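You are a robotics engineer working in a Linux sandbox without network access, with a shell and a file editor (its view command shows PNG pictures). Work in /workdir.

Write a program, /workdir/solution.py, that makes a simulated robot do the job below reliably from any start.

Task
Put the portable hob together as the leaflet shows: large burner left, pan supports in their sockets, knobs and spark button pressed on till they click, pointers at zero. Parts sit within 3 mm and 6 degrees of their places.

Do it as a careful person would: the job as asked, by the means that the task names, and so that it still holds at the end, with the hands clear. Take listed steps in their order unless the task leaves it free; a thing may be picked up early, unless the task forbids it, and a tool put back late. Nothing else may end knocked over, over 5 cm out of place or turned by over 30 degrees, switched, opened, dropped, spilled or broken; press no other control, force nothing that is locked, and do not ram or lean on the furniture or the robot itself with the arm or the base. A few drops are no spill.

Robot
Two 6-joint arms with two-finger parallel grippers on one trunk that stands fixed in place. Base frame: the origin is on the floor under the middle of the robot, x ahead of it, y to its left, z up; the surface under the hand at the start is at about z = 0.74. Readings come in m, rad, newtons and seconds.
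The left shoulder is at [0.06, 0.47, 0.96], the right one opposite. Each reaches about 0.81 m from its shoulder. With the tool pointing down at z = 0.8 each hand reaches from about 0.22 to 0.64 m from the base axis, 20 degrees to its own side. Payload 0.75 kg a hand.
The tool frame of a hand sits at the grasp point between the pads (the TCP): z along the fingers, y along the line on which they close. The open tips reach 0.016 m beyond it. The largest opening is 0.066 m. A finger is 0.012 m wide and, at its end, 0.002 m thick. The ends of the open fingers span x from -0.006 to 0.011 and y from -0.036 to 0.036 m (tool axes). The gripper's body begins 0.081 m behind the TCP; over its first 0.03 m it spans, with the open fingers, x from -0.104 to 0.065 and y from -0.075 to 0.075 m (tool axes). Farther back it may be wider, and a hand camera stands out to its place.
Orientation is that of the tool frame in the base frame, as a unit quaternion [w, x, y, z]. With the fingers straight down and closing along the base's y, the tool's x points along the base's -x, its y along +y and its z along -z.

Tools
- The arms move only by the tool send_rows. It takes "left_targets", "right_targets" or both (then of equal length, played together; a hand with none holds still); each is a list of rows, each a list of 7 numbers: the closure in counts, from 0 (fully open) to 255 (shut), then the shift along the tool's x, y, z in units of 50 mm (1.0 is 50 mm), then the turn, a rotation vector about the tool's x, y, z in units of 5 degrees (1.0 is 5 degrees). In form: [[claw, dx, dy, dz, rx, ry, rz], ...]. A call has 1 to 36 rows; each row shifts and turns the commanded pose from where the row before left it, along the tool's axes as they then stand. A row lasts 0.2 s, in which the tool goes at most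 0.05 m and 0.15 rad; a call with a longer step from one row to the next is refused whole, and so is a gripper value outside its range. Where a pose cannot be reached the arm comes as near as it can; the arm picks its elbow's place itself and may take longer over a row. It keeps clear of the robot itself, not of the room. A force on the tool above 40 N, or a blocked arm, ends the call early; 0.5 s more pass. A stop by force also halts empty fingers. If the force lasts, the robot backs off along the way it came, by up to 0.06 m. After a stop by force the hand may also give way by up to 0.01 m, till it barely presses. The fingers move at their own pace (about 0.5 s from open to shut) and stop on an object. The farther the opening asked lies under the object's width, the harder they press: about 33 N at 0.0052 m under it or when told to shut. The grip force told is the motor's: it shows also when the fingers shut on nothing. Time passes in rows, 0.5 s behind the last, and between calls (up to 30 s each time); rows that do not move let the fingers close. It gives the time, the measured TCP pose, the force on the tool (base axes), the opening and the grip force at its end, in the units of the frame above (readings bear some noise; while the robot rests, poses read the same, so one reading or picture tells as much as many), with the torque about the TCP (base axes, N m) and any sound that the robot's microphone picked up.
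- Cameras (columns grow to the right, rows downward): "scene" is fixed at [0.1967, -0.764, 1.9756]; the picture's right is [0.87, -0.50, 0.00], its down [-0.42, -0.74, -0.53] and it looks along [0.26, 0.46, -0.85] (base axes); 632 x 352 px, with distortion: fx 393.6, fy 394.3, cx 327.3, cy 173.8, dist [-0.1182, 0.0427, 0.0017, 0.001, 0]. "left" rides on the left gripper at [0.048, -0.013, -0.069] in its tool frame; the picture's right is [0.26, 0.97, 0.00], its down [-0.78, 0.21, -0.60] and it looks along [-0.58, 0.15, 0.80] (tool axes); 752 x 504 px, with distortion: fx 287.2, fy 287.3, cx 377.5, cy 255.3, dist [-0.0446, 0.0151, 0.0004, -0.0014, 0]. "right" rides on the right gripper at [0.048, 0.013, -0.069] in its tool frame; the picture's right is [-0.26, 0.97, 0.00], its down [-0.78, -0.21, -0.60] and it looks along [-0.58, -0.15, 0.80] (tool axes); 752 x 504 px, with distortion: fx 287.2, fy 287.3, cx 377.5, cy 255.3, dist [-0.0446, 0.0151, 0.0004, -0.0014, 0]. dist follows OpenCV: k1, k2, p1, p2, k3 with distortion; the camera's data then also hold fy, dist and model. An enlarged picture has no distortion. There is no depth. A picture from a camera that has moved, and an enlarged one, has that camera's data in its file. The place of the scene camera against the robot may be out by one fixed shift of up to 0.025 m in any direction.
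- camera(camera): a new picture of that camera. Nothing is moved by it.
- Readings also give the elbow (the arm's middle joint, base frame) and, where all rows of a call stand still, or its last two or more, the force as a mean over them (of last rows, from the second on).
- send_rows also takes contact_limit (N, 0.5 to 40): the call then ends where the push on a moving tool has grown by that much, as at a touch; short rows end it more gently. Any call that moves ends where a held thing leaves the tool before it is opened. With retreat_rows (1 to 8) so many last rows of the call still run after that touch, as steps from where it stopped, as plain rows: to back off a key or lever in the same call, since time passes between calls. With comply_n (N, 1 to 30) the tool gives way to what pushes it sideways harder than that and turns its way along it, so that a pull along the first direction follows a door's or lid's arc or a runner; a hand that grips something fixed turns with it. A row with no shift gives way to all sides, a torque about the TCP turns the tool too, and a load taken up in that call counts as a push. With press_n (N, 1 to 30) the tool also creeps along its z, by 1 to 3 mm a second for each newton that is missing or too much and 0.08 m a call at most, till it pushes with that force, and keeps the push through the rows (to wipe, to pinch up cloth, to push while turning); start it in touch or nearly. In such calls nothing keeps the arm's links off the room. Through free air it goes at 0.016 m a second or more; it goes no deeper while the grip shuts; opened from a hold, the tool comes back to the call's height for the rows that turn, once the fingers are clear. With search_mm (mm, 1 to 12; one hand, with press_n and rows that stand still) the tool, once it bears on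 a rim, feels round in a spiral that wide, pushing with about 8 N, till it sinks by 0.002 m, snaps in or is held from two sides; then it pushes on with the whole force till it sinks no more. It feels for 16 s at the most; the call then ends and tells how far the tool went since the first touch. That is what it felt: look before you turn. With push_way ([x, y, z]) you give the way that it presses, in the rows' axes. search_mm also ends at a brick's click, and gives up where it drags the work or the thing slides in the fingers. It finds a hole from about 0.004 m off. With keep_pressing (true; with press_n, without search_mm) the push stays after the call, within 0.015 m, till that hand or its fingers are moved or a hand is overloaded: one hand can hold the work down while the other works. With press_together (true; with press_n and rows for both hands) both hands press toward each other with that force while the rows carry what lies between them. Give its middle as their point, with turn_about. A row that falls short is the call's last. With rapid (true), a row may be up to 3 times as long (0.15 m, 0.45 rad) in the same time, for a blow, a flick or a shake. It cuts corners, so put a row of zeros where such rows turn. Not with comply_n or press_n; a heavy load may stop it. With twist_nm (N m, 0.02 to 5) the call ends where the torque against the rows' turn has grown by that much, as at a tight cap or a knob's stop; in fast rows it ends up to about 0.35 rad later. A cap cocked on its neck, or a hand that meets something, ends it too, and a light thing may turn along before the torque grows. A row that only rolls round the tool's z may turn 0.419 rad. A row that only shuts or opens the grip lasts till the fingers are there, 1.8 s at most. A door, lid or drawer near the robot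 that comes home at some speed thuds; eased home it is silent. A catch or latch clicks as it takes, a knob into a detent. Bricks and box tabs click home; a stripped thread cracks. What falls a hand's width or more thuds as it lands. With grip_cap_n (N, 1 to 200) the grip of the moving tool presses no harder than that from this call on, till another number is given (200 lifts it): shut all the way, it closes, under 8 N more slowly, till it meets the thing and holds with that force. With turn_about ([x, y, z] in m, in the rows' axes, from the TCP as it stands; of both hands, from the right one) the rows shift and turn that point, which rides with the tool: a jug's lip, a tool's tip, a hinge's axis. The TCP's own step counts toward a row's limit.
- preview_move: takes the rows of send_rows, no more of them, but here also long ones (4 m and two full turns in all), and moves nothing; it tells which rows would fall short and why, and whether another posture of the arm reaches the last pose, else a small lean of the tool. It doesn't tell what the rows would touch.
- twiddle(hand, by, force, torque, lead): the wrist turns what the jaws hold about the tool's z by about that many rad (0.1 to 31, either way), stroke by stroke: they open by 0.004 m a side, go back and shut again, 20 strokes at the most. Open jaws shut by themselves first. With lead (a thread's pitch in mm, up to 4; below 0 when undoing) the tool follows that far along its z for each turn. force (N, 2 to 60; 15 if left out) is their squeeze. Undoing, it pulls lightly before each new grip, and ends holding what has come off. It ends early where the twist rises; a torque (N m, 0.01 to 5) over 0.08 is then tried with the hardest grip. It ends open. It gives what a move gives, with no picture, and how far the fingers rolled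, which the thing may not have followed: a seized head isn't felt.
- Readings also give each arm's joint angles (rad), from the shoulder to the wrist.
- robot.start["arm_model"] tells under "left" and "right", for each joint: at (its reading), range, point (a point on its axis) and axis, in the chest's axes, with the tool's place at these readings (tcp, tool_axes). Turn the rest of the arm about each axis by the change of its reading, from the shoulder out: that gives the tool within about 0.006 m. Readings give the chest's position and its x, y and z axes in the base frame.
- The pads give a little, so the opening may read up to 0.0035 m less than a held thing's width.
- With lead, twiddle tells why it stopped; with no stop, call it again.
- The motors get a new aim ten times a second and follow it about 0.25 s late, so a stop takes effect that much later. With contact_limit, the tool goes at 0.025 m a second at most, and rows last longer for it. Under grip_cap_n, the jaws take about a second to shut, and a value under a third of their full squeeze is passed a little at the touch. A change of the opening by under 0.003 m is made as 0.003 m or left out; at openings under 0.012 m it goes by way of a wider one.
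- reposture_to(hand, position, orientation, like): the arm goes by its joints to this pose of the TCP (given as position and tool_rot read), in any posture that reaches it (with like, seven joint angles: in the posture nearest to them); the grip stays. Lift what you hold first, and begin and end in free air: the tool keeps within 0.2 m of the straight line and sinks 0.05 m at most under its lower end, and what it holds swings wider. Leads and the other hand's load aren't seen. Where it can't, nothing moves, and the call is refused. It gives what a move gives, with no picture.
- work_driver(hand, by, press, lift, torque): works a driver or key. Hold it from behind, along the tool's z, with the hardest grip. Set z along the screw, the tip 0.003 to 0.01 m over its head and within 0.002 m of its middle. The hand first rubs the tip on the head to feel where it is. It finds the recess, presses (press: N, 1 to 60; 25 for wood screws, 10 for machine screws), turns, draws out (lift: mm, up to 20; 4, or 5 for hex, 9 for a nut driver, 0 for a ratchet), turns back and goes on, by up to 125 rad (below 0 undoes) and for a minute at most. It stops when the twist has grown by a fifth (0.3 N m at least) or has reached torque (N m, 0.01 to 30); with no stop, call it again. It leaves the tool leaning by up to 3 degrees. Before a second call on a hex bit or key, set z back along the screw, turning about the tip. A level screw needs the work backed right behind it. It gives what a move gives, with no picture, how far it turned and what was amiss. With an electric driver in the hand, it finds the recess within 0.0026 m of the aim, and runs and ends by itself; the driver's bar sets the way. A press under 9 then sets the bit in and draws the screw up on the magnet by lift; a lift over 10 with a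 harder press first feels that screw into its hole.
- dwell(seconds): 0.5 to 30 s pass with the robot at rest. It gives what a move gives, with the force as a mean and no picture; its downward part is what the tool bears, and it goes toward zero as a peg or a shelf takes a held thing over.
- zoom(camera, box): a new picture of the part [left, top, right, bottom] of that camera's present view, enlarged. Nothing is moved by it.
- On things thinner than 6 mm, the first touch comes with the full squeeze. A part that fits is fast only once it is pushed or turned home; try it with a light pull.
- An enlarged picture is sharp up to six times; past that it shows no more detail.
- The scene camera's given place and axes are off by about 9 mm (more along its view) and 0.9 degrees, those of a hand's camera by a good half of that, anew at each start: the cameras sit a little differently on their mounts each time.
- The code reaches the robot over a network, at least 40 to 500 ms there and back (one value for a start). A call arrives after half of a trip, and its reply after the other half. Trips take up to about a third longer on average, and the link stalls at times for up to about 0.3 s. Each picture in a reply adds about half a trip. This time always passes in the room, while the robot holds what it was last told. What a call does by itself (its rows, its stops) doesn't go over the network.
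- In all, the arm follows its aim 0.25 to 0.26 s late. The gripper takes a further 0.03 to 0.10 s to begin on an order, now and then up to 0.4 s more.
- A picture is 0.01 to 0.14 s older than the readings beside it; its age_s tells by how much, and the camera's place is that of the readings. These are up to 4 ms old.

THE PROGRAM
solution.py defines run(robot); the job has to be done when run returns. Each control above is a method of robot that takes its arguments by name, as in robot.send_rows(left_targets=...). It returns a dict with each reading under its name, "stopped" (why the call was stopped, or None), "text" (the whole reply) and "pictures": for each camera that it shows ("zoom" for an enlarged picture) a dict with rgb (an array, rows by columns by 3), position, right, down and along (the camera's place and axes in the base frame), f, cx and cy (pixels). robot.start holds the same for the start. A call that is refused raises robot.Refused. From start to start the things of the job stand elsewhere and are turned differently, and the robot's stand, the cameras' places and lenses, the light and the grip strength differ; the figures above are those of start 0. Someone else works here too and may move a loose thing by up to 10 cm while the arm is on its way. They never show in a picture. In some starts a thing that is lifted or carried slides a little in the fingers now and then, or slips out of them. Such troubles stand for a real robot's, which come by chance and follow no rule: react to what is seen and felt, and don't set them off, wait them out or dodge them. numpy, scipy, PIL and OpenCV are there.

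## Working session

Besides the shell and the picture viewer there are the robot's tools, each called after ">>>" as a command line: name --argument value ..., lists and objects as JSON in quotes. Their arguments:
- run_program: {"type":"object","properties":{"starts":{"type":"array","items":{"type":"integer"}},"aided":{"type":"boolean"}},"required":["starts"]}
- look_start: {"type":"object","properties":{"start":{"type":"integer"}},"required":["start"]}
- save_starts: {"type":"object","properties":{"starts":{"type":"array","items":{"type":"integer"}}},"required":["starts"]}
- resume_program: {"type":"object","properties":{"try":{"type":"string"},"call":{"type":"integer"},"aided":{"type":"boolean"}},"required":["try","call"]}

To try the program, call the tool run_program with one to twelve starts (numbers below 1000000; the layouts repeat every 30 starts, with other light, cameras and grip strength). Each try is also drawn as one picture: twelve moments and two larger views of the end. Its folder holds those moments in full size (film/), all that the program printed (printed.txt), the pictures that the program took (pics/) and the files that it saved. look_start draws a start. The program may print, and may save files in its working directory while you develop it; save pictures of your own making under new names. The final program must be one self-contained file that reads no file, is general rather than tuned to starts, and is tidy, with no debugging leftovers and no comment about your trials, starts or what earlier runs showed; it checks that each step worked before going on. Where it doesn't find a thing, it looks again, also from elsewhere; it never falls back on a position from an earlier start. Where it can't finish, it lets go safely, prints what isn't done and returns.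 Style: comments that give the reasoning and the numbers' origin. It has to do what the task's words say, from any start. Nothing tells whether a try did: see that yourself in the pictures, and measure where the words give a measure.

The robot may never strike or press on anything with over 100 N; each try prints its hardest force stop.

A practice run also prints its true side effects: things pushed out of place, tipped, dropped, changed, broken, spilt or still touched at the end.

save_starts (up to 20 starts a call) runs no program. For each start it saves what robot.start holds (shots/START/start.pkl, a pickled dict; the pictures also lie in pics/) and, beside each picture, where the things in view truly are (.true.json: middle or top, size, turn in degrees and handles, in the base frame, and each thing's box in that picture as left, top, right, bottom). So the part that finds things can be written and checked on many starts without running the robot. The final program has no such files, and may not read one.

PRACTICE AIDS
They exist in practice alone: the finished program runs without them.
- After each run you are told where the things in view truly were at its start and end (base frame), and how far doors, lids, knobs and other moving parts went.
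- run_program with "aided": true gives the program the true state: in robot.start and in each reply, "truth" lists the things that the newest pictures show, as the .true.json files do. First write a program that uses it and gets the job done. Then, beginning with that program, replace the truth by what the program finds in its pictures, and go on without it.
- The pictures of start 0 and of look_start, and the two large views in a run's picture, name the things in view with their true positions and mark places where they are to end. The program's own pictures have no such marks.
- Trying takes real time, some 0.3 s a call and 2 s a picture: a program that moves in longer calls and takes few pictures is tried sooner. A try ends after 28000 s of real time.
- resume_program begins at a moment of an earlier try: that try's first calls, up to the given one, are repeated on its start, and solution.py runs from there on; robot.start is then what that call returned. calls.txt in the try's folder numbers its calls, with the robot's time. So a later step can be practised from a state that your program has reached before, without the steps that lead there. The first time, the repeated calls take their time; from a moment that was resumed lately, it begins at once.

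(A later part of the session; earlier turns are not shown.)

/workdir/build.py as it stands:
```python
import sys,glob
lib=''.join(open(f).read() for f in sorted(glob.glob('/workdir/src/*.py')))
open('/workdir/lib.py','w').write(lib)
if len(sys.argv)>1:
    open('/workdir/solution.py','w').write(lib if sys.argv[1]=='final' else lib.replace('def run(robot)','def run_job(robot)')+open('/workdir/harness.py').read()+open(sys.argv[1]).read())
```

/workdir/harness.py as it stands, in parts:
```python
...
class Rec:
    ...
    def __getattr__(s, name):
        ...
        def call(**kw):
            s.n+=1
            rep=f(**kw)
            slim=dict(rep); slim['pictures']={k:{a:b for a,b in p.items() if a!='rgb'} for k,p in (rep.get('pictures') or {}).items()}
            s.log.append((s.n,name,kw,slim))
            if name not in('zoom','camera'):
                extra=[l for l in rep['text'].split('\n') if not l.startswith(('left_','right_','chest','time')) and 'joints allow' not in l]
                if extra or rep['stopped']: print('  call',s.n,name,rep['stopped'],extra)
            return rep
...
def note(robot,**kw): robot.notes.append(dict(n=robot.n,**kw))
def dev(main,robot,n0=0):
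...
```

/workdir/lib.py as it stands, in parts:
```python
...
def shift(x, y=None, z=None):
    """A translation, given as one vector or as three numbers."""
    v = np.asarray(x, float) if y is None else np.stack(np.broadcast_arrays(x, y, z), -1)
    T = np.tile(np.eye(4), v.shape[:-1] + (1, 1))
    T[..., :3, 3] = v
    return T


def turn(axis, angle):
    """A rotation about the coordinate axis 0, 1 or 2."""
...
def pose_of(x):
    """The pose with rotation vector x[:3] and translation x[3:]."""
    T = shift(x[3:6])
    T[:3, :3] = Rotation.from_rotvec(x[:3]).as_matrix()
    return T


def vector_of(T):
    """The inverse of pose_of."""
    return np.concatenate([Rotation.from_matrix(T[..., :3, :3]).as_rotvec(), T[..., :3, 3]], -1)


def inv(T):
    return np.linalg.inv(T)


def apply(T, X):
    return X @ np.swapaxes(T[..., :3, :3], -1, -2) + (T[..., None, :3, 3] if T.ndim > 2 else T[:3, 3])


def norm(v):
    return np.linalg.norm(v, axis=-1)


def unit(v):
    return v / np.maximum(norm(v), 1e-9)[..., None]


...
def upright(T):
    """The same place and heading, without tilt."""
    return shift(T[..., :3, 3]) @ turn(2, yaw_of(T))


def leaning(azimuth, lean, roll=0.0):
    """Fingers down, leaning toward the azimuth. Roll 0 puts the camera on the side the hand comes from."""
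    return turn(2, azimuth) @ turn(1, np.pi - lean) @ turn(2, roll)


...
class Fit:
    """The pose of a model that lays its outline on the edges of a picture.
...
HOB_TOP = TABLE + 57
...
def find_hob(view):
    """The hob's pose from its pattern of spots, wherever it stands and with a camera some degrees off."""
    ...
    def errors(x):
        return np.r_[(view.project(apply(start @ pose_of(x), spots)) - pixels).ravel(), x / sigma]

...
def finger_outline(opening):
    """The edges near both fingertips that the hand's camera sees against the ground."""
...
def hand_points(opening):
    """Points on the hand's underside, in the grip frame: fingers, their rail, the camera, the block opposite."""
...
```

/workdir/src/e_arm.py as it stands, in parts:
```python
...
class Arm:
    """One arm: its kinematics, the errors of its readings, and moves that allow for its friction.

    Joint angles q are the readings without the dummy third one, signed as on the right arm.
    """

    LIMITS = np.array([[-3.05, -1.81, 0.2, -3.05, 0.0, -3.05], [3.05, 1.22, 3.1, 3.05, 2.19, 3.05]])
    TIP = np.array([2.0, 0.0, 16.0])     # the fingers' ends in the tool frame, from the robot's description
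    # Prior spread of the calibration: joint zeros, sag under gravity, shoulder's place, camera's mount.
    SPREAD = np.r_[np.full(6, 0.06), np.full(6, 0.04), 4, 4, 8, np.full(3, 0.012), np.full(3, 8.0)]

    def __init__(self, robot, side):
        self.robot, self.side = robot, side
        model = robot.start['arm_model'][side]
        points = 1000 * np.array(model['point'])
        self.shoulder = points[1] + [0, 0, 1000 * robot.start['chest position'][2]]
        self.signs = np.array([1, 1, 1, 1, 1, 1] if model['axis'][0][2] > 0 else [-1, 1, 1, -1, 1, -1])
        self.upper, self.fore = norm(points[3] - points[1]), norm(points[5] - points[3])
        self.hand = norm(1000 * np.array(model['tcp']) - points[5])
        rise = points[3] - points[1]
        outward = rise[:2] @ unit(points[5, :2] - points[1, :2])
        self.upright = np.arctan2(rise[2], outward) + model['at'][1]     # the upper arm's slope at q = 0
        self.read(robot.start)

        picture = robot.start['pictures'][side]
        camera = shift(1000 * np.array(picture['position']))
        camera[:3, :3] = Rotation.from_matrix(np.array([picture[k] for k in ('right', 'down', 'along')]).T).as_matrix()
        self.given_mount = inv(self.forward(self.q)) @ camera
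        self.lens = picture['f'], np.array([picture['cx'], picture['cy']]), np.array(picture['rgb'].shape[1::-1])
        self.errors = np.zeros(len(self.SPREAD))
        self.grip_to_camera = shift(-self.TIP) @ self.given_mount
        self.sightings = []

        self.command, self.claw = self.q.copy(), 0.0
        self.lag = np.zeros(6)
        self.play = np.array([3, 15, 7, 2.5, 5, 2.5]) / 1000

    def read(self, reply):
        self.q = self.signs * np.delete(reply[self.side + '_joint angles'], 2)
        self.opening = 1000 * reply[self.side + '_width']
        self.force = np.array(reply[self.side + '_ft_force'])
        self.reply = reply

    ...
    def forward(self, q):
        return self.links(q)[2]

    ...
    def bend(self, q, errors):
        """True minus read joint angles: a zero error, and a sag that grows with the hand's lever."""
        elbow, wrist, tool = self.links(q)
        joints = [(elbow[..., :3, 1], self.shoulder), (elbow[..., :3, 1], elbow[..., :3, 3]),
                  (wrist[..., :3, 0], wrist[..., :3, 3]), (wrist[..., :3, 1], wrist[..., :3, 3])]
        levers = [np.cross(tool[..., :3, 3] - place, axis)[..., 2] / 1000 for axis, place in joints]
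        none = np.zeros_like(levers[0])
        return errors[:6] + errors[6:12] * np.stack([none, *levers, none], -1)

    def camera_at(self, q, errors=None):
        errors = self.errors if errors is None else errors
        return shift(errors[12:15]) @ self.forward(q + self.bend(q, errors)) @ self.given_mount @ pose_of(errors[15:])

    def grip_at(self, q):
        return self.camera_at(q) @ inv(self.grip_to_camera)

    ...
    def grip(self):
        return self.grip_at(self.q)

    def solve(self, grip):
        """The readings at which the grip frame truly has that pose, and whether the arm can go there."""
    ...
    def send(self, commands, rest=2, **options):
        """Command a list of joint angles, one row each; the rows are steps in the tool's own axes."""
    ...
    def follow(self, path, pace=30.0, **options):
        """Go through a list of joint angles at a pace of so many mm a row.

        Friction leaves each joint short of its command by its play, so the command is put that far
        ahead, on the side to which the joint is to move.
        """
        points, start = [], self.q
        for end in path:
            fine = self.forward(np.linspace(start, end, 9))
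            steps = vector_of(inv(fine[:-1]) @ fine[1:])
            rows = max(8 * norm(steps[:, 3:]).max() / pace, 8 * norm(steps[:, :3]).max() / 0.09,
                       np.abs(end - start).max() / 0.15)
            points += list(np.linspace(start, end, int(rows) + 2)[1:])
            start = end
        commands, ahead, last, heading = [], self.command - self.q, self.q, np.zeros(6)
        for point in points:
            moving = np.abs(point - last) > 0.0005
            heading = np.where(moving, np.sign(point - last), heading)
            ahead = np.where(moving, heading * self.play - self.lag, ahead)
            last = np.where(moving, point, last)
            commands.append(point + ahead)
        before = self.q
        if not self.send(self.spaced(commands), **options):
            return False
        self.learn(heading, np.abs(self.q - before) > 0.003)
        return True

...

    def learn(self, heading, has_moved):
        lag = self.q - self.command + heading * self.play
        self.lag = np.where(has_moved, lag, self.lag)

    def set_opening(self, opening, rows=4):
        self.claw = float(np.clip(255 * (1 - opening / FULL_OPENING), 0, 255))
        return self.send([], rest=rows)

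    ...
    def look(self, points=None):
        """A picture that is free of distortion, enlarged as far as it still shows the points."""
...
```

```bash
cd /workdir && python - <<'E'
import re
s=open('src/e_arm.py').read()
s=s.replace("""    SPREAD = np.r_[np.full(6, 0.06), np.full(6, 0.04), 4, 4, 8, np.full(3, 0.012), np.full(3, 8.0)]""","""    SPREAD = np.r_[0.008, 0.008, 0.008, 0.05, 0.05, 0.07, 0.01, 0.015, 0.02, 0.02, 2, 2, 4, np.full(3, 0.012), np.full(3, 8.0)]""")
s=s.replace("""        none = np.zeros_like(levers[0])
        return errors[:6] + errors[6:12] * np.stack([none, *levers, none], -1)""","""        sag = errors[6:10] * np.stack(levers, -1)
        return errors[:6] + np.insert(sag, [0, 4], 0, axis=-1)""")
s=s.replace("errors[12:15]","errors[10:13]").replace("errors[15:]","errors[13:]")
s=s.replace("""    def learn(self, heading, has_moved):
        lag = self.q - self.command + heading * self.play
        self.lag = np.where(has_moved, lag, self.lag)
""","""    def learn(self, heading, before):
        \"\"\"Take over where the joints came to rest against their commands; a reversal shows the play's width.\"\"\"
        trail = self.q - self.command
        has_moved = (self.q - before) * heading > 0.0025
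        near = norm(self.forward(self.q)[:3, 3] - self.forward(before)[:3, 3]) < 45
        reversed_ = has_moved & (heading == -self.heading) & near
        width = np.clip(-heading * (trail - self.trail) / 2, 0.4 * self.PLAY, 2 * self.PLAY)
        self.play = np.where(reversed_, (self.play + width) / 2, self.play)
        self.lag = np.where(heading != 0, trail + heading * self.play, self.lag)
        self.trail = np.where(heading != 0, trail, self.trail)
        self.heading = np.where(heading != 0, heading * has_moved, self.heading)

    def restart(self):
        \"\"\"Make the commanded pose known: have the robot take the present pose as its aim.\"\"\"
        tool = self.forward(self.q)
        x, y, z, w = Rotation.from_matrix(tool[:3, :3]).as_quat()
        self.command = self.q.copy()
        self.read(self.robot.reposture_to(hand=self.side, position=(tool[:3, 3] / 1000).tolist(), orientation=[w, x, y, z],
                                          like=np.insert(self.signs * self.q, 2, 0).tolist()))
""")
s=s.replace("self.learn(heading, np.abs(self.q - before) > 0.003)","self.learn(heading, before)")
s=s.replace("""        self.lag = np.zeros(6)
        self.play = np.array([3, 15, 7, 2.5, 5, 2.5]) / 1000
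""","""        self.lag, self.trail, self.heading, self.play = np.zeros(6), np.zeros(6), np.zeros(6), self.PLAY.copy()
""")
s=s.replace("    TIP = ","    PLAY = np.array([3, 14, 7, 2.5, 5, 2.5]) / 1000     # half the band in which friction holds a joint\n    TIP = ")
s=s.replace("""    def set_opening(""","""    def set_opening(""")
s+='''
    # -- calibration

    def note_hob(self, fit):
        """Keep a view of the hob for the calibration; the encoders' steps add 0.4 mm and 0.1 degrees of noise."""
        covariance = inv(fit.information + 1e-6 * np.eye(6)) + np.diag([0.0017] * 3 + [0.4] * 3) ** 2
        self.sightings.append((self.q.copy(), inv(fit.view.camera) @ fit.pose, inv(np.linalg.cholesky(covariance))))

    def calibrate(self, hob, trust):
        """Fit the arm's errors and the hob's place (known to trust mm) to all views of the hob."""
        q, seen, weights = (np.array(column) for column in zip(*self.sightings))
        spread = np.r_[self.SPREAD, trust, trust, trust / 200]

        def placed(x):
            return hob @ shift(x[-3], x[-2], 0) @ turn(2, x[-1])

        def misses(y):
            x = y * spread
            miss = vector_of(inv(self.camera_at(q, x[:-3]) @ seen) @ placed(x))
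            return np.r_[np.einsum('nij,nj->ni', weights, miss).ravel(), y]

        x = least_squares(misses, np.r_[self.errors, 0, 0, 0] / spread, loss='soft_l1', f_scale=3).x * spread
        self.errors = x[:-3]
        return placed(x)

    def find_fingertips(self):
        """Measure where the fingertips lie before the camera; wants a bright ground behind them."""
        guess = self.camera_at(self.q) @ inv(self.given_mount @ pose_of(self.errors[13:])) @ shift(self.TIP)
        outline = finger_outline(self.opening)
        view = self.look(apply(guess, np.vstack([outline[:, :3] + [dx, 0, 0] for dx in (-10, 10)])))
        view.blinds = []
        fit = Fit(view, lambda eye: outline, guess, [0.008] * 3 + [5] * 3, span=(8, 8, 8))
        if fit.support > 0.8:
            self.grip_to_camera = inv(fit.pose) @ view.camera
        return fit
'''
open('src/e_arm.py','w').write(s)
E
cat > x2.py <<'E'
def go(arm,T,robot,pace=45,tag='',**kw):
    q,ok=arm.solve(T); q0=arm.q
    arm.follow([q],pace=pace,**kw); note(robot,kind='move',side=arm.side,goal=q,q=arm.q,command=arm.command,tag=tag)
    e=arm.grip[:3,3]-T[:3,3]
    print(tag,'' if ok else 'NOK','dq',((q-q0)*1e3).round().astype(int),'err',((arm.q-q)*1e3).round(1),'mm',e.round(1),'trail',((arm.q-arm.command)*1e3).round().astype(int),'play',(arm.play*1e3).round(1),arm.force)
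def main(robot):
    rng=np.random.default_rng(1)
    L,R=Arm(robot,'left'),Arm(robot,'right')
    for a in(L,R): q=a.q; a.restart(); print('restart',(a.q-q)*1e3,a.reply['time_s'])
    park={a:shift(330,a.shoulder[1]*.9,1030)@leaning(0,0.1) for a in(L,R)}
    go(L,park[L],robot)
    a=R;sg=-1
    go(a,shift(470,-150,1010)@leaning(1.1,0.6,np.pi),robot)
    v=a.look(); fit=find_hob(v); a.note_hob(fit); hob=upright(fit.pose); hob[2,3]=HOB_TOP; hob=a.calibrate(hob,100)
    n=3000
    T=leaning(rng.uniform(-1.5,1.5,n),rng.uniform(0,.85,n),rng.uniform(-np.pi,np.pi,n))
    aim=apply(hob,np.c_[rng.uniform(-60,0,n),rng.uniform(-40,40,n),np.zeros(n)])
    C=T@a.grip_to_camera; ray=C[:,:3,:3]@unit(np.array([0,-.42,1]))
    T[:,:3,3]=aim-ray*rng.uniform(150,300,n)[:,None]-C[:,:3,3]
    q,ok=a.solve(T); P=apply(T,hand_points(66))
    ok&=(P[...,2].min(1)>850)&(P[...,0].max(1)<680)&(ray[:,2]<-.7)&(np.abs(q[:,3])<2)&(q[:,5]>-1)
    q=q[ok];T=T[ok]
    for k in range(5):
        D=np.min([norm((q-s[0])*[3,3,3,1,2,1]) for s in a.sightings],0)-0.5*norm(q-a.q)
        for i in np.argsort(-D):
            P=apply(a.grip_at(np.linspace(a.q,q[i],12)),hand_points(66))
            if P[...,2].min()>845 and P[...,0].max()<690: break
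        go(a,T[i],robot,tag='cal'); q0=a.q; a.send([],rest=3); print('   settle',(a.q-q0)*1e3); v=a.look(); fit=find_hob(v)
        if fit: a.note_hob(fit); hob=a.calibrate(hob,100)
        if k>1: f=a.find_fingertips(); print('tips',f.support,f.count,vector_of(a.given_mount@pose_of(a.errors[13:])@inv(a.grip_to_camera)))
    print(a.errors,vector_of(hob))
    for name,T in (('leftburner',hob@shift(0,90,60)@leaning(0.95,0.62,np.pi)),('knob',hob@shift(-110,-45,50)@leaning(0,0,0)),('board',shift(480,-358,830)@leaning(0.5,0.6,np.pi))):
        go(a,shift(-20,-10,70)@T,robot,tag=name);go(a,T,robot,tag='down',pace=15);go(a,T,robot,tag='again')
        for k in range(5):
            T=shift(*rng.normal(0,1.5,2),-k%2*-4)@T
            go(a,T,robot,tag='fine',pace=6);go(a,T,robot,tag='  again',pace=6)
        go(a,shift(0,0,20)@T,robot,tag='up20',pace=8);go(a,T,robot,tag='down20',pace=8)
        if name=='knob':
            a.set_opening(0);T=hob@shift(-110,-45,8)@leaning(0,0,0)
            for z in (0,-4,-4,-4,-4,-4,-6,-8):
                T=shift(0,0,z)@T;a.send(list(np.linspace(a.command,a.command+a.solve(T)[0]-a.solve(shift(0,0,-z)@T)[0],3)[1:]),rest=3) if z else go(a,T,robot,pace=8)
                print('push',apply(inv(hob),T[:3,3]),apply(inv(hob),a.grip[:3,3]),a.force,a.reply.get('right_mean force'),(a.q-a.command)*1e3)
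            go(a,hob@shift(-110,-45,15)@leaning(0,0,0),robot,tag='lift');go(a,hob@shift(-110,-45,10)@leaning(0,0,0),robot,tag='dn')
            go(a,hob@shift(-110,-45,-25)@leaning(0,0,0),robot,tag='contact',pace=3,contact_limit=8);print(apply(inv(hob),a.grip[:3,3]))
            a.send([],rest=3);print(apply(inv(hob),a.grip[:3,3]),a.force)
            go(a,hob@shift(-110,-45,30)@leaning(0,0,0),robot,tag='lift');go(a,hob@shift(-110,-45,10)@leaning(0,0,0),robot,tag='dn',pace=8)
            go(a,hob@shift(-110,-45,1)@leaning(0,0,0),robot,tag='dn',pace=8)
            a.send([],rest=15,press_n=20);print('press',apply(inv(hob),a.grip[:3,3]),a.force,a.reply['time_s'])
            a.send([],rest=3);print(apply(inv(hob),a.grip[:3,3]),a.force)
            go(a,hob@shift(-110,-45,30)@leaning(0,0,0),robot,tag='lift');go(a,hob@shift(-110,-45,15)@leaning(0,0,0),robot,tag='dn',pace=8)
            a.set_opening(66);a.restart()
        go(a,shift(-20,-10,110)@T,robot,tag='away')
def run(robot): dev(main,robot)
E
python build.py x2.py
```

```text
(no output)
```

>>> run_program --starts '[0,21]'

```text
start 0: the program ran to its end; ended at 143 s after 93 calls; force stops 1, the hardest at 43 N; side effects: none; picture: runs/010_start0/film.png
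truly, at the start (base frame, m): portable hob middle [0.561, -0.106, 0.776], turned -87.0 degrees; drip liner middle [0.457, 0.29, 0.755], turned -89.0 degrees; large burner head middle [0.575, 0.168, 0.765], turned -89.0 degrees; large flame ring middle [0.567, -0.358, 0.756], turned -90.0 degrees; large burner cap middle [0.479, -0.358, 0.754], turned -90.0 degrees; pan support middle [0.442, -0.482, 0.779], turned -90.0 degrees; drip liner middle [0.617, 0.294, 0.755], turned -89.0 degrees; small burner head middle [0.66, 0.17, 0.765], turned -89.0 degrees; small flame ring middle [0.402, -0.358, 0.756], turned -90.0 degrees; small burner cap middle [0.649, -0.358, 0.754], turned -90.0 degrees; pan support middle [0.612, -0.482, 0.779], turned -90.0 degrees; hob knob middle [0.5, 0.161, 0.761], turned -64.0 degrees; hob knob middle [0.405, 0.159, 0.761], turned -129.0 degrees; spark button middle [0.452, 0.2, 0.757], turned -179.0 degrees; drip liner board middle [0.538, 0.247, 0.752], turned -89.0 degrees; pan support board middle [0.527, -0.44, 0.744], turned -90.0 degrees
truly, at the end (base frame, m): portable hob middle [0.561, -0.105, 0.776], turned -87.0 degrees; drip liner middle [0.457, 0.29, 0.755], turned -89.0 degrees; large burner head middle [0.575, 0.168, 0.765], turned -89.0 degrees; large flame ring middle [0.567, -0.358, 0.756], turned -90.0 degrees; large burner cap middle [0.479, -0.358, 0.754], turned -90.0 degrees; pan support middle [0.442, -0.482, 0.779], turned -90.0 degrees; drip liner middle [0.617, 0.294, 0.755], turned -89.0 degrees; small burner head middle [0.66, 0.17, 0.765], turned -89.0 degrees; small flame ring middle [0.402, -0.358, 0.756], turned -90.0 degrees; small burner cap middle [0.649, -0.358, 0.754], turned -90.0 degrees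; pan support middle [0.612, -0.482, 0.779], turned -90.0 degrees; hob knob middle [0.5, 0.161, 0.761], turned -64.0 degrees; hob knob middle [0.405, 0.159, 0.761], turned -129.0 degrees; spark button middle [0.452, 0.2, 0.757], turned -179.0 degrees; pan support board middle [0.527, -0.44, 0.744], turned -90.0 degrees; drip liner board middle [0.538, 0.247, 0.752], turned -89.0 degrees
calls 93 cpu 5

start 21: the program ran to its end; ended at 180 s after 94 calls; force stops 1, the hardest at 51 N; side effects: none; picture: runs/010_start21/film.png
truly, at the start (base frame, m): portable hob middle [0.514, -0.104, 0.776], turned -87.0 degrees; drip liner middle [0.464, 0.318, 0.755], turned -101.0 degrees; large burner head middle [0.554, 0.173, 0.765], turned -101.0 degrees; large flame ring middle [0.567, -0.358, 0.756], turned -90.0 degrees; large burner cap middle [0.479, -0.358, 0.754], turned -90.0 degrees; pan support middle [0.442, -0.482, 0.779], turned -90.0 degrees; drip liner middle [0.621, 0.287, 0.755], turned -101.0 degrees; small burner head middle [0.637, 0.157, 0.765], turned -101.0 degrees; small flame ring middle [0.402, -0.358, 0.756], turned -90.0 degrees; small burner cap middle [0.649, -0.358, 0.754], turned -90.0 degrees; pan support middle [0.612, -0.482, 0.779], turned -90.0 degrees; hob knob middle [0.479, 0.183, 0.761], turned -76.0 degrees; hob knob middle [0.386, 0.201, 0.761], turned -141.0 degrees; spark button middle [0.44, 0.231, 0.757], turned 169.0 degrees; drip liner board middle [0.534, 0.258, 0.752], turned -101.0 degrees
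truly, at the end (base frame, m): portable hob middle [0.514, -0.104, 0.776], turned -87.0 degrees; drip liner middle [0.464, 0.318, 0.755], turned -101.0 degrees; large burner head middle [0.554, 0.173, 0.765], turned -101.0 degrees; large flame ring middle [0.567, -0.358, 0.756], turned -90.0 degrees; large burner cap middle [0.479, -0.358, 0.754], turned -90.0 degrees; pan support middle [0.442, -0.482, 0.779], turned -90.0 degrees; drip liner middle [0.621, 0.287, 0.755], turned -101.0 degrees; small burner head middle [0.637, 0.157, 0.765], turned -101.0 degrees; small flame ring middle [0.402, -0.358, 0.756], turned -90.0 degrees; small burner cap middle [0.649, -0.358, 0.754], turned -90.0 degrees; pan support middle [0.612, -0.482, 0.779], turned -90.0 degrees; hob knob middle [0.479, 0.183, 0.761], turned -76.0 degrees; hob knob middle [0.386, 0.201, 0.761], turned -141.0 degrees; spark button middle [0.44, 0.231, 0.757], turned 169.0 degrees; pan support board middle [0.527, -0.44, 0.744], turned -90.0 degrees; drip liner board middle [0.534, 0.258, 0.752], turned -101.0 degrees
calls 94 cpu 8
```

```bash
cd /workdir; cut -c1-260 runs/010_start0/log.txt | sed 's/  */ /g'
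```

```text
restart [0. 5. 2. 0. 2. 0.] 1.4
restart [0. 4. 2. 0. 0. 0.] 2.1
 dq [ 737 -710 797 19 -209 730] err [ 7.5 7.4 -0.1 0.4 1.4 4.5] mm [ 0.6 2.1 -2. ] trail [ 5 21 -7 -2 6 2] play [ 3. 14. 7. 2.5 5. 2.5] [ 4.3 -2.1 2. ]
 dq [-184 23 58 396 -585 1690] err [-1.4 20. 11.7 -0. -4.9 -2.6] mm [ -0.3 -1.3 -14.5] trail [ 2 6 5 -3 0 -5] play [ 3. 14. 7. 2.5 5. 2.5] [1.3 0.1 2.4]
cal dq [ 289 835 -1100 -925 683 2] err [ 3.2 -4.4 4.8 5.4 1.5 11. ] mm [-2.8 1.3 0.5] trail [-1 2 24 8 -8 6] play [ 3. 14. 7. 2.5 5. 2.5] [-7.8 -7.8 0.1]
 settle [0. 0. 0. 0. 0. 0.]
cal dq [ -3 4 -5 -5 -2 -11] err [-0.8 0.6 2.8 -1.6 -7.5 -2. ] mm [ 1. -0.2 -1.1] trail [ 4 2 26 6 -6 9] play [ 2.8 14. 7. 2.5 3.5 2. ] [-2.7 -2.8 1. ]
 settle [-2. 0. -1. 0. 0. 0.]
cal dq [ 3 -1 -2 2 7 2] err [-0.8 0.6 -0.2 0.4 2.5 2. ] mm [-0.5 -1.1 -0.4] trail [ -2 31 26 2 -10 7] play [ 2.8 14. 7. 2.5 2.9 1.5] [ 8.3 7.7 -1.9]
 settle [0. 0. 0. 0. 0. 0.]
tips 0.9893617021276596 93 [-0.01 0. -0.01 9.75 1.21 13.2 ]
cal dq [-20 -71 152 7 -76 29] err [-3.5 0.4 9.6 -1.6 -2.3 -2.5] mm [ 0.4 -2.9 -3. ] trail [ 0 31 22 0 -7 5] play [ 2.8 14. 7. 2.5 2.4 1.5] [10.7 11.9 -0.8]
 settle [0. 0. 2. 0. 0. 0.]
tips 0.9468085106382979 89 [-0.01 0. -0.01 9.75 1.21 13.2 ]
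cal dq [ 3 -1 -11 2 2 3] err [ 3.5 -3.3 -1. -1.7 -0.8 0.4] mm [-0.6 2. 2.4] trail [ -2 28 35 -2 -13 5] play [ 2. 14. 6.8 2.5 2.4 1.5] [ 1.2 0.8 -2.3]
 settle [ 0. 0. -4. 0. 4. 0.]
tips 0.9680851063829787 91 [-0.01 0. -0.01 9.74 1.21 13.21]
[-0. 0. 0. 0.01 0.04 0.04 0. 0. -0. 0. 0.01 0. -1.93 -0. -0. -0. 1.6 -1.03 7.74] [ 0. 0. 0.04 581.55 -100.9 797. ]
leftburner dq [-134 -236 339 766 -694 245] err [ -1.7 17.6 -30.1 -0.6 21.7 -11.8] mm [ 1.8 1. -1.7] trail [ 0 46 -9 -2 14 -7] play [ 2. 14. 6.8 2.5 2.4 1.5] [9.7 7.7 0.2]
down dq [ -6 152 -52 28 -103 -31] err [ 3.5 -9.9 12.4 -2.3 -11.5 2.7] mm [-1.1 1.2 2.9] trail [ 4 8 17 -5 2 -1] play [ 2. 14. 6.8 2.5 2.4 1.5] [-5.9 -5.2 1.4]
again dq [ -3 10 -12 2 12 -3] err [-2.5 0.1 0.4 4.7 -4.5 -3.3] mm [ 1.4 -0.5 0.5] trail [ 1 8 17 0 -7 -4] play [ 2. 14. 6.8 2.5 3.6 1.5] [-6.4 -4.7 1. ]
fine dq [ 4 1 -2 -6 5 6] err [ 2.8 1.4 -5.2 -10.9 7.3 12.2] mm [-0.7 0.3 -0.1] trail [ 0 9 12 -6 0 5] play [ 1.6 14. 6.8 1.8 3.6 1.3] [-5.4 -3.7 0.9]
 again dq [ -3 -1 5 11 -7 -12] err [ -0.2 3.4 13.8 11.1 -11.7 -12.8] mm [-1.8 -0.2 -6.2] trail [ 3 41 12 2 -4 -6] play [ 1.6 14. 4.8 1.4 2.8 1.1] [11.2 8.6 -1.9]
fine dq [-1 -1 -4 -7 0 7] err [ 0.6 -0.5 -12.3 -4.9 4.5 4. ] mm [1.7 1.2 4.7] trail [ 3 40 10 0 0 -4] play [ 1.6 14. 3.8 1.2 2.8 1.1] [ 2.8 1.8 -3.3]
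 again dq [-1 1 12 5 -5 -4] err [-1.4 -0.5 3.7 0.1 2.5 -5. ] mm [-0.5 -1.4 -1.5] trail [ 2 12 6 -3 -2 -7] play [ 1.6 14. 3.3 1.2 2.8 1. ] [-3.1 -1.8 0.9]
fine dq [ 7 7 -15 -6 1 15] err [ 0.1 -4.6 3.5 0.8 7.5 4.2] mm [-1.6 -0.7 0.9] trail [-1 7 16 1 0 -5] play [ 1.6 14. 4.2 1.4 2.8 1. ] [-2.2 -2. 1.5]
 again dq [ 0 5 -3 -1 -8 -4] err [ 0.1 2.4 -5.5 -6.2 4.5 4.2] mm [ 0.6 -0.4 -0.2] trail [-1 9 10 -6 10 2] play [ 1.6 14. 4.2 1.4 3.9 1. ] [-6.6 -5.5 0.5]
fine dq [ -4 -2 18 13 -16 -15] err [-3.1 2.1 4.5 8. -8.7 -7.1] mm [ 1.2 -0.9 -1.9] trail [-1 39 7 0 2 -6] play [ 1.4 14. 3.5 1.2 3.9 1. ] [ 5.3 2.9 -2.1]
 again dq [ 3 -2 -5 -8 9 7] err [0.9 0.1 2.5 1. 0.3 2.9] mm [-1. 0.2 -1.1] trail [-3 40 16 3 -6 -5] play [ 1.3 14. 3.5 1.4 3.8 1. ] [ 3.7 3.2 -3.1]
fine dq [-1 2 -7 -2 2 -2] err [ 0.9 -2.1 3.7 -7.4 -1.6 6. ] mm [-0.1 -0.7 -0.2] trail [ 1 9 20 -4 -7 3] play [ 1.3 14. 3.5 1.4 3.8 1. ] [3.5 2. 0.5]
 again dq [-1 2 -4 7 2 -6] err [ 0.9 -2.1 4.7 10.6 1.4 -10. ] mm [-2.2 1.1 -0.2] trail [ 2 7 24 3 -6 -7] play [ 1.3 14. 3.5 1.2 3.8 1. ] [-5.9 -5. 0.2]
up20 dq [ -1 -21 -29 -24 44 28] err [ 0.9 1.9 4.6 0.8 -4.6 -4.3] mm [-0.7 0.2 -2.6] trail [ 2 37 29 7 -11 -13] play [ 1.3 14. 3.5 1.4 3.8 2.1] [ 1.8 2. -3.8]
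down20 dq [ -1 21 19 12 -40 -14] err [ -1.1 -2.1 -17.3 -8.4 7.4 13. ] mm [3.4 0.6 7.4] trail [ 1 7 5 -5 4 4] play [ 1.3 14.5 3.5 3.2 5.7 2.1] [0.3 0.5 2.6]
away dq [ 9 -192 11 -43 184 66] err [ 0.7 -5.2 16.9 0.8 -8.1 -3.8] mm [-1.6 -0.8 -2.7] trail [ -1 31 22 3 -15 -4] play [ 1.3 14.5 3.5 3.2 5.7 2.1] [ 9. 6.7 -0.2]
knob dq [ -18 -156 260 -243 478 -2120] err [ -3.1 5.2 -20.6 -0.1 12.5 2.1] mm [2.9 0.3 3.4] trail [-1 36 1 2 -3 3] play [ 1.3 14.5 3.5 3.2 5.7 2.1] [ 8.1 5. -0.2]
down dq [ -5 143 -4 0 -136 -9] err [ 4. -4.9 8.9 0.1 -11.7 0.2] mm [-1. 1.9 0. ] trail [ 3 2 17 3 -3 3] play [ 1.3 14.5 3.5 3.2 5.7 2.1] [-3.1 -1.7 1.2]
again dq [-4 5 -9 0 12 0] err [-1. -2.9 8.9 0.1 0.3 -4.8] mm [-1.6 -1.9 -0.9] trail [ 2 -1 26 3 -14 -2] play [ 1.3 14.5 3.5 3.2 5.6 2.1] [-3.6 -3.5 1.4]
fine dq [ -1 6 -15 0 3 3] err [ 0.7 2.6 -0.7 0.1 6.4 -0.1] mm [-1.4 -0.5 -1.1] trail [ 3 2 25 3 -8 -2] play [ 1.3 14.5 3.5 3.2 5.6 2.1] [-4.6 -3.8 0.1]
 again dq [-1 -3 1 0 -6 0] err [ 0.7 2.6 -5.7 -1.9 -0.6 -0.1] mm [1.2 0.9 0.2] trail [ 3 34 12 1 3 -2] play [ 1.3 14.5 3.5 3.2 5.4 2.1] [ 3.4 2.8 -2.1]
fine dq [ -2 -8 29 2 -18 -1] err [-0.2 2.7 -3.1 -1.8 -5.4 -1.2] mm [ 1.7 0.7 -0.6] trail [ 3 36 9 -6 -2 2] play [ 1.3 14.5 3.5 3.2 5.4 2.1] [ 8.9 6.4 -1.3]
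 again dq [ 0 -3 3 2 5 1] err [-0.2 0.7 -1.1 4.2 8.6 -1.2] mm [-1.7 -0.4 0. ] trail [ 3 37 8 -2 -5 -4] play [ 1.3 14.5 3.5 3.2 3.7 2.1] [ 6.3 4.8 -2.6]
fine dq [ -1 -3 6 -4 -11 0] err [-1.2 -0.6 -3.2 -1.8 4. -0.2] mm [ 0.7 -0.7 1.2] trail [ 2 36 5 3 7 -4] play [ 1.3 14.5 3.5 2.8 4.7 2.1] [ 8.2 5.8 -0.9]
 again dq [ 1 1 3 2 -4 0] err [ 0.8 -0.6 7.8 -1.8 -8. 1.8] mm [-0.5 -0.3 -2. ] trail [ 0 7 13 -4 -1 -2] play [ 1.3 14.5 3.5 2.8 4.7 2.1] [1.4 1. 1.4]
fine dq [ 2 5 -2 2 -2 1] err [ 0.3 -2.9 -3.2 4.2 -1.7 1.3] mm [0.7 1.9 2.4] trail [ 1 4 16 0 -3 -3] play [ 1.3 14.5 3.1 2.8 4.7 2.1] [-6.3 -4.1 0.3]
 again dq [ 0 3 3 -4 2 -1] err [ 0.3 -0.9 -5.2 -4.8 9.3 1.3] mm [ 0.3 -0.8 2. ] trail [ 1 3 5 1 -3 3] play [ 1.3 14.5 3.1 1.9 3.4 2.1] [-0.5 -0.1 1.9]
fine dq [ 1 0 6 5 -10 0] err [-1.1 2.8 3.5 0.2 -2.2 -0.1] mm [-0.5 -1. -2.5] trail [-1 6 8 -3 1 3] play [ 1.3 14.5 3.1 1.8 2.8 2.1] [2.2 0.7 2.5]
 again dq [ 1 -3 -4 0 2 0] err [-0.1 1.8 -3.5 2.2 0.8 -4.1] mm [0.3 0.7 0. ] trail [-1 34 11 -1 -3 -1] play [ 1.3 14.5 3. 1.8 2.6 2.1] [-0.5 0.1 -2.5]
up20 dq [ 0 -25 -24 -2 50 4] err [-0.1 3.5 3.4 2.1 3.3 -1.7] mm [-1.9 -0.9 -2.7] trail [-1 37 15 3 0 -3] play [ 1.3 14.5 3. 1.8 2.6 2.1] [ 1.5 0.7 -2.9]
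down20 dq [ 0 19 24 -2 -54 2] err [-0.1 -4.2 -6.5 -1.8 -2.2 -0.1] mm [2.6 1.4 4. ] trail [-1 4 2 1 3 -3] play [ 1.3 15.6 4.6 1.8 2.3 2.1] [ 0.9 -0.1 2. ]
 dq [ 0 54 20 2 -69 1] err [ 0. 0.1 8.6 2.4 -4.5 -0.7] mm [-1.8 -0.7 -2.4] trail [-1 4 11 0 -2 -4] play [ 1.3 15.6 4.6 1.4 2.3 2.1] [-2.3 -1. 2.2]
push [-110. -45. 8.] [-111.79 -45.66 5.62] [-2.3 -1. 2.2] [-0.7, -0.89, 2.0] [-0.72 4.33 10.69 -0.13 -1.56 -3.82]
push [-110. -45. 4.] [-111.22 -45.26 2.95] [-1.5 -0.3 2.6] [-0.97, -0.85, 2.15] [-0.72 3.38 7.65 -0.1 0.42 -3.9 ]
push [-110. -45. 0.] [-111.56 -45.49 -0.79] [0.2 0.8 1.7] [0.8, 0.41, 2.16] [-0.72 2.32 8.83 -0.07 1.31 -3.98]
push [-110. -45. -4.] [-111.05 -45.13 -2.93] [-1.6 -1.1 8.3] [-1.0, -0.95, 7.26] [-0.72 0.13 6.21 -0.04 4.1 -4.07]
push [-110. -45. -8.] [-111.35 -45.34 -3.75] [ 0.2 -0.5 12.9] [-0.11, -0.72, 14.71] [-0.72 -6.17 6.82 -0.01 9.79 -4.15]
push [-110. -45. -12.] [-111. -45.09 -3.77] [-8. -6.1 17.3] [-7.8, -6.02, 16.72] [ -0.72 -12.58 4.63 0.03 16.38 -4.23]
push [-110. -45. -18.] [-110.83 -45.01 -3.78] [-9.8 -7.4 26.4] [-10.66, -8.08, 25.19] [ -0.72 -22.41 1.75 0.08 28.09 -8.35]
 call 63 send_rows stopped in row 5 (right hand): the force on the tool passed its limit at 43 N (the readings are from after the stop); the commanded pose is now the measured one ['stops so far: 1, the hardest at 43 N', 'stopped in row 5 (right hand): the fo
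push [-110. -45. -26.] [-109.48 -43.98 -3.51] [-6.7 -3.4 11. ] [-13.77, -9.98, 35.29] [ 0.69 19.9 15.27 1.28 -3.87 -1.7 ]
 call 64 send_rows None ['stops so far: 1, the hardest at 43 N']
lift dq [ 1 -25 -18 -5 51 5] err [-1. 6.2 -0.6 2.4 2.5 -2.6] mm [-1. -0.8 -3. ] trail [-2 42 19 5 -4 -6] play [ 1.3 17.1 4.4 2. 2.2 2.1] [ 1.7 0.5 -3.6]
 call 65 send_rows None ['stops so far: 1, the hardest at 43 N']
dn dq [ 1 1 5 -2 -14 3] err [ 4. 1. 7.2 -4.6 -9. 4.3] mm [-1.2 0.6 -2.6] trail [ 2 8 18 0 -8 -2] play [ 1.3 17.1 3.6 2. 2.1 2.1] [-2.5 -2. 0.8]
 call 66 send_rows stopped in row 7 (right hand): the force on the tool changed by as much as was asked; the commanded pose now lies on the row's line, as far along as the tool got ['stops so far: 1, the hardest at 43 N', "stopped in row 7 (right hand): the f
contact dq [ -4 54 13 4 -67 -4] err [ 2. -37.4 -8.1 -4.3 44.7 0.6] mm [-0.3 -0. 22. ] trail [ 4 26 21 -2 -10 0] play [ 1.3 17.1 3.6 2. 2.1 2.1] [-0.2 -1.4 1. ]
[-110.28 -45. -2.96]
 call 67 send_rows None ['stops so far: 1, the hardest at 43 N']
[-112.94 -46.39 -2.81] [-3.4 -3. 0.2]
 call 68 send_rows None ['stops so far: 1, the hardest at 43 N']
lift dq [ -2 -46 -31 3 64 -2] err [ 0. 2.6 1.2 5.3 14.4 -7.2] mm [-3.6 -1.5 -1.5] trail [ 5 45 26 2 2 -5] play [ 1.3 17.1 3.9 1.5 2. 1.6] [ 0. 0.8 -3.3]
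 call 69 send_rows None ['stops so far: 1, the hardest at 43 N']
dn dq [ 0 25 18 -5 -61 8] err [-1. 6. -6.8 4.4 12. 1.3] mm [-1.2 -0.4 -1.2] trail [ 4 17 11 9 18 -7] play [ 1.3 15.6 5.6 1.5 5. 1.3] [-1.1 -0.6 2.2]
 call 70 send_rows None ['stops so far: 1, the hardest at 43 N']
dn dq [ 1 7 14 -4 -32 -1] err [-1. -3.4 3.4 -1.5 -7.8 2.2] mm [1.4 0. 0.8] trail [ 1 14 15 8 10 -2] play [ 1.3 15.6 5.6 1.5 5. 1.3] [0.4 0. 3.1]
 call 71 send_rows None ['stops so far: 1, the hardest at 43 N']
press [-105.71 -42.97 -3.08] [-7.8 -5.7 21.4] 106.6
 call 72 send_rows None ['stops so far: 1, the hardest at 43 N']
[-105.71 -42.97 -3.08] [-8.9 -6.3 21.3]
 call 73 send_rows None ['stops so far: 1, the hardest at 43 N']
lift dq [ 1 -46 -31 2 101 -2] err [ -1. 26.6 15.2 -1.7 -42.6 1.8] mm [ 0.9 -0.3 -18.4] trail [ 0 72 41 3 -43 0] play [ 1.3 21.8 9.4 1.5 7.5 1.3] [ 3.9 2.1 -3.1]
 call 74 send_rows None ['stops so far: 1, the hardest at 43 N']
dn dq [ 1 -6 0 2 7 -1] err [-1. 1.2 0.4 -1.6 -2.5 1.4] mm [ 0.7 -0.5 -0.8] trail [ -1 73 42 1 -45 1] play [ 1.3 21.8 9.4 1.5 7.5 1.3] [ 3.7 2. -3.2]
 call 75 send_rows None ['stops so far: 1, the hardest at 43 N']
 call 76 reposture_to None ['stops so far: 1, the hardest at 43 N']
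 call 77 send_rows None ['stops so far: 1, the hardest at 43 N']
away dq [ 8 -170 57 0 102 6] err [ -4.1 -39.1 -14.5 0.1 42.7 -2.7] mm [-0.7 -3.1 24. ] trail [-5 34 8 2 -2 -4] play [ 1.3 21.8 9.4 1.5 7.5 1.3] [ 7.9 6.2 -1. ]
 call 78 send_rows None ['stops so far: 1, the hardest at 43 N']
board dq [-515 -571 1041 590 -969 1674] err [ -2.5 -8.8 -4.1 18.7 -9.8 -22.8] mm [ 4.2 -0.3 6.6] trail [ -5 25 4 20 3 -27] play [ 1.3 21.8 9.4 1.5 7.5 1.3] [ 6.4 2.3 -1.2]
 call 79 send_rows None ['stops so far: 1, the hardest at 43 N']
down dq [ 25 248 -8 519 -158 -521] err [ 2.6 22.6 -9.2 -14.4 -0.7 14.7] mm [ 0.2 0.7 -7.4] trail [ -5 4 13 6 2 -10] play [ 1.3 21.8 9.4 1.5 7.5 1.3] [-3.3 -1.7 1.6]
 call 80 send_rows None ['stops so far: 1, the hardest at 43 N']
again dq [ -3 -23 9 14 1 -15] err [ 2.6 -19.4 5.8 -7.4 9.3 12.7] mm [-1.6 2.4 6.2] trail [ 1 28 0 -2 -4 3] play [ 1.3 17. 8. 1.5 5.2 1.3] [ 4.7 2.1 -3.3]
 call 81 send_rows None ['stops so far: 1, the hardest at 43 N']
fine dq [ 0 21 -8 2 -10 -6] err [ 0.4 10.1 -5.7 -4.3 -4.9 2.7] mm [ 1.4 -0.6 -2.7] trail [ 1 4 11 -6 2 6] play [ 1.3 14.4 6.5 1.5 4. 1.3] [-4.4 -0.2 0.8]
 call 82 send_rows None ['stops so far: 1, the hardest at 43 N']
 again dq [ 0 -10 6 4 5 -3] err [ 0.4 -6.9 3.3 9.7 2.1 -9.3] mm [-0.5 0.7 2.2] trail [ 2 26 1 4 -4 -3] play [ 1.3 12.7 5.7 1.5 3.5 1.3] [ 4.9 0.5 -2.6]
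 call 83 send_rows None ['stops so far: 1, the hardest at 43 N']
fine dq [ 6 21 -6 37 -10 -34] err [-1.5 4.9 -3.2 0.9 4.3 -5.2] mm [ 0.3 0.3 -1.2] trail [-3 6 9 5 7 -9] play [ 1.3 11.5 4.9 1.5 4.5 1.3] [-4.5 -2. 1.7]
 call 84 send_rows None ['stops so far: 1, the hardest at 43 N']
 again dq [ 2 -5 3 -1 -4 5] err [ 1.5 1.9 -1.2 -6.1 -3.7 8.8] mm [ 0.4 -0.1 -0.5] trail [-2 31 -2 2 3 -2] play [ 1.3 12. 4.9 1.3 4.5 1.1] [ 5.1 0.4 -2.8]
 call 85 send_rows None ['stops so far: 1, the hardest at 43 N']
fine dq [ -6 -7 10 24 5 -31] err [ 6.2 0.3 -3.4 -19.2 0.1 17.2] mm [0.1 2.5 0.4] trail [ 7 31 -5 -20 -6 17] play [ 1.3 12. 4.9 3.1 4.5 3.1] [ 5.5 1.6 -1.9]
 call 86 send_rows None ['stops so far: 1, the hardest at 43 N']
 again dq [ -6 0 3 19 0 -17] err [ -3.8 -1.7 5.6 57.8 2.1 -55.8] mm [-0.1 -0.3 0.6] trail [ 3 29 0 38 -3 -39] play [ 1.3 12. 4.9 3.1 4.5 3.1] [ 5.5 2.3 -2.8]
 call 87 send_rows None ['stops so far: 1, the hardest at 43 N']
fine dq [ 6 15 -6 -2 -8 1] err [ -6.5 -4.8 -0.1 -23.7 6.1 21.7] mm [ 0. -2. 1.4] trail [ -6 2 10 20 10 -23] play [ 1.3 13.2 4.9 2.1 4.5 2. ] [-3.5 -0.9 2. ]
 call 88 send_rows None ['stops so far: 1, the hardest at 43 N']
 again dq [ 6 5 0 24 -6 -22] err [ 3.5 1.2 -1.1 -47.7 -4.9 49.7] mm [-0.9 -0.3 -1.4] trail [ -2 3 9 -32 5 31] play [ 1.3 13.2 4.9 2.1 4.5 2. ] [-3.8 -0.9 1.4]
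 call 89 send_rows None ['stops so far: 1, the hardest at 43 N']
fine dq [ -7 2 -5 37 8 -42] err [ 2.3 0.8 1. 32.3 1.2 -30.4] mm [0.1 1.7 0.2] trail [ 2 4 11 1 -3 0] play [ 1.9 13.2 4.9 2.1 4.2 2. ] [-3.7 0.4 1.3]
 call 90 send_rows None ['stops so far: 1, the hardest at 43 N']
 again dq [ -2 -1 -1 -32 -1 30] err [ -1.7 -4.2 -0. -12.7 -0.8 13.6] mm [ 0.5 -1. 1.5] trail [ 1 26 11 -8 4 10] play [ 1.9 12.1 4.9 1.5 4.2 1.5] [ 1.4 1.5 -3.5]
 call 91 send_rows None ['stops so far: 1, the hardest at 43 N']
up20 dq [ 2 -53 -11 -254 33 260] err [ -1.7 0. 4.9 24.8 -2.5 -27.6] mm [-0.7 -0.6 -0.7] trail [ -5 26 16 17 -7 -18] play [ 1.9 12.1 4.9 1.5 4.2 1.5] [ 0.8 0.3 -3.2]
 call 92 send_rows None ['stops so far: 1, the hardest at 43 N']
down20 dq [ 2 57 6 242 -29 -246] err [ 4.3 2.8 -4. 4.3 -3.8 -7.4] mm [1.3 1.4 0.2] trail [ 0 5 2 18 -2 -22] play [ 1.9 11.4 4.9 1.3 3.2 1.3] [ 0.6 -0.8 1.3]
 call 93 send_rows None ['stops so far: 1, the hardest at 43 N']
away dq [ -27 -332 -37 -775 285 799] err [ -5.1 -8.5 2.5 -27.1 4.9 30.2] mm [-1.2 -4.4 1.1] trail [-2 19 14 -6 -4 5] play [ 1.9 11.4 4.9 1.3 3.2 1.3] [ 1.8 0.1 -3.3]
```

```bash
cd /workdir && sed -i "s/and 'joints allow' not in l/and 'joints allow' not in l and 'stops so far' not in l and l!=rep['stopped']/" harness.py && cat > x3.py <<'E'
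def main(robot):
    a=Arm(robot,'right');a.restart()
    q,_=a.solve(shift(520,-200,900)@leaning(0.5,0.2,0)); a.follow([q],pace=45); a.restart()
    def series(name,steps,send):
        q0=a.q.copy();c0=a.command.copy();out=[]
        for s in steps: send(a.command+s); out.append(np.r_[a.command-c0,a.q-q0]*1e3)
        out=np.array(out).T; print(name)
        for j in range(6):
            if np.abs(out[j]).max()>0: print(' c%d'%(j+1),' '.join('%3.0f'%x for x in out[j]))
            if np.abs(out[6+j]).max()>0: print(' q%d'%(j+1),' '.join('%3.0f'%x for x in out[6+j]))
    def rep(c):
        tool=a.forward(c);x,y,z,w=Rotation.from_matrix(tool[:3,:3]).as_quat();a.command=c
        a.read(robot.reposture_to(hand='right',position=(tool[:3,3]/1000).tolist(),orientation=[w,x,y,z],like=np.insert(a.signs*c,2,0).tolist()))
    E=np.eye(6)/1e3
    rows=lambda c:a.send([c],rest=1)
    series('q3',[3*E[2]]*11+[-3*E[2]]*13,rows)
    series('q5',[3*E[4]]*9+[-3*E[4]]*11,rows)
    series('q2',[10*E[1]]*2+[2*E[1]]*9+[-10*E[1]]*2+[-2*E[1]]*11,rows)
    series('q3 repost',[3*E[2]]*11+[-3*E[2]]*13,rep)
    series('q3 jump',[30*E[2],-30*E[2]]*4,rows)
    print(a.reply['time_s'])
def run(robot): dev(main,robot)
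E
python build.py x3.py
```

```text
(no output)
```

>>> run_program --starts '[0]'

```text
start 0: the program ran to its end; ended at 97 s after 103 calls; force stops 0; side effects: none; picture: runs/011_start0/film.png
truly, at the start (base frame, m): portable hob middle [0.561, -0.106, 0.776], turned -87.0 degrees; drip liner middle [0.457, 0.29, 0.755], turned -89.0 degrees; large burner head middle [0.575, 0.168, 0.765], turned -89.0 degrees; large flame ring middle [0.567, -0.358, 0.756], turned -90.0 degrees; large burner cap middle [0.479, -0.358, 0.754], turned -90.0 degrees; pan support middle [0.442, -0.482, 0.779], turned -90.0 degrees; drip liner middle [0.617, 0.294, 0.755], turned -89.0 degrees; small burner head middle [0.66, 0.17, 0.765], turned -89.0 degrees; small flame ring middle [0.402, -0.358, 0.756], turned -90.0 degrees; small burner cap middle [0.649, -0.358, 0.754], turned -90.0 degrees; pan support middle [0.612, -0.482, 0.779], turned -90.0 degrees; hob knob middle [0.5, 0.161, 0.761], turned -64.0 degrees; hob knob middle [0.405, 0.159, 0.761], turned -129.0 degrees; spark button middle [0.452, 0.2, 0.757], turned -179.0 degrees; drip liner board middle [0.538, 0.247, 0.752], turned -89.0 degrees; pan support board middle [0.527, -0.44, 0.744], turned -90.0 degrees
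truly, at the end (base frame, m): portable hob middle [0.561, -0.106, 0.776], turned -87.0 degrees; drip liner middle [0.457, 0.29, 0.755], turned -89.0 degrees; large burner head middle [0.575, 0.168, 0.765], turned -89.0 degrees; large flame ring middle [0.567, -0.358, 0.756], turned -90.0 degrees; large burner cap middle [0.479, -0.358, 0.754], turned -90.0 degrees; pan support middle [0.442, -0.482, 0.779], turned -90.0 degrees; drip liner middle [0.617, 0.294, 0.755], turned -89.0 degrees; small burner head middle [0.66, 0.17, 0.765], turned -89.0 degrees; small flame ring middle [0.402, -0.358, 0.756], turned -90.0 degrees; small burner cap middle [0.649, -0.358, 0.754], turned -90.0 degrees; pan support middle [0.612, -0.482, 0.779], turned -90.0 degrees; hob knob middle [0.5, 0.161, 0.761], turned -64.0 degrees; hob knob middle [0.405, 0.159, 0.761], turned -129.0 degrees; spark button middle [0.452, 0.2, 0.757], turned -179.0 degrees; pan support board middle [0.527, -0.44, 0.744], turned -90.0 degrees; portable hob leaflet middle [0.829, -0.202, 0.873], turned -85.0 degrees
calls 103 cpu 0
```

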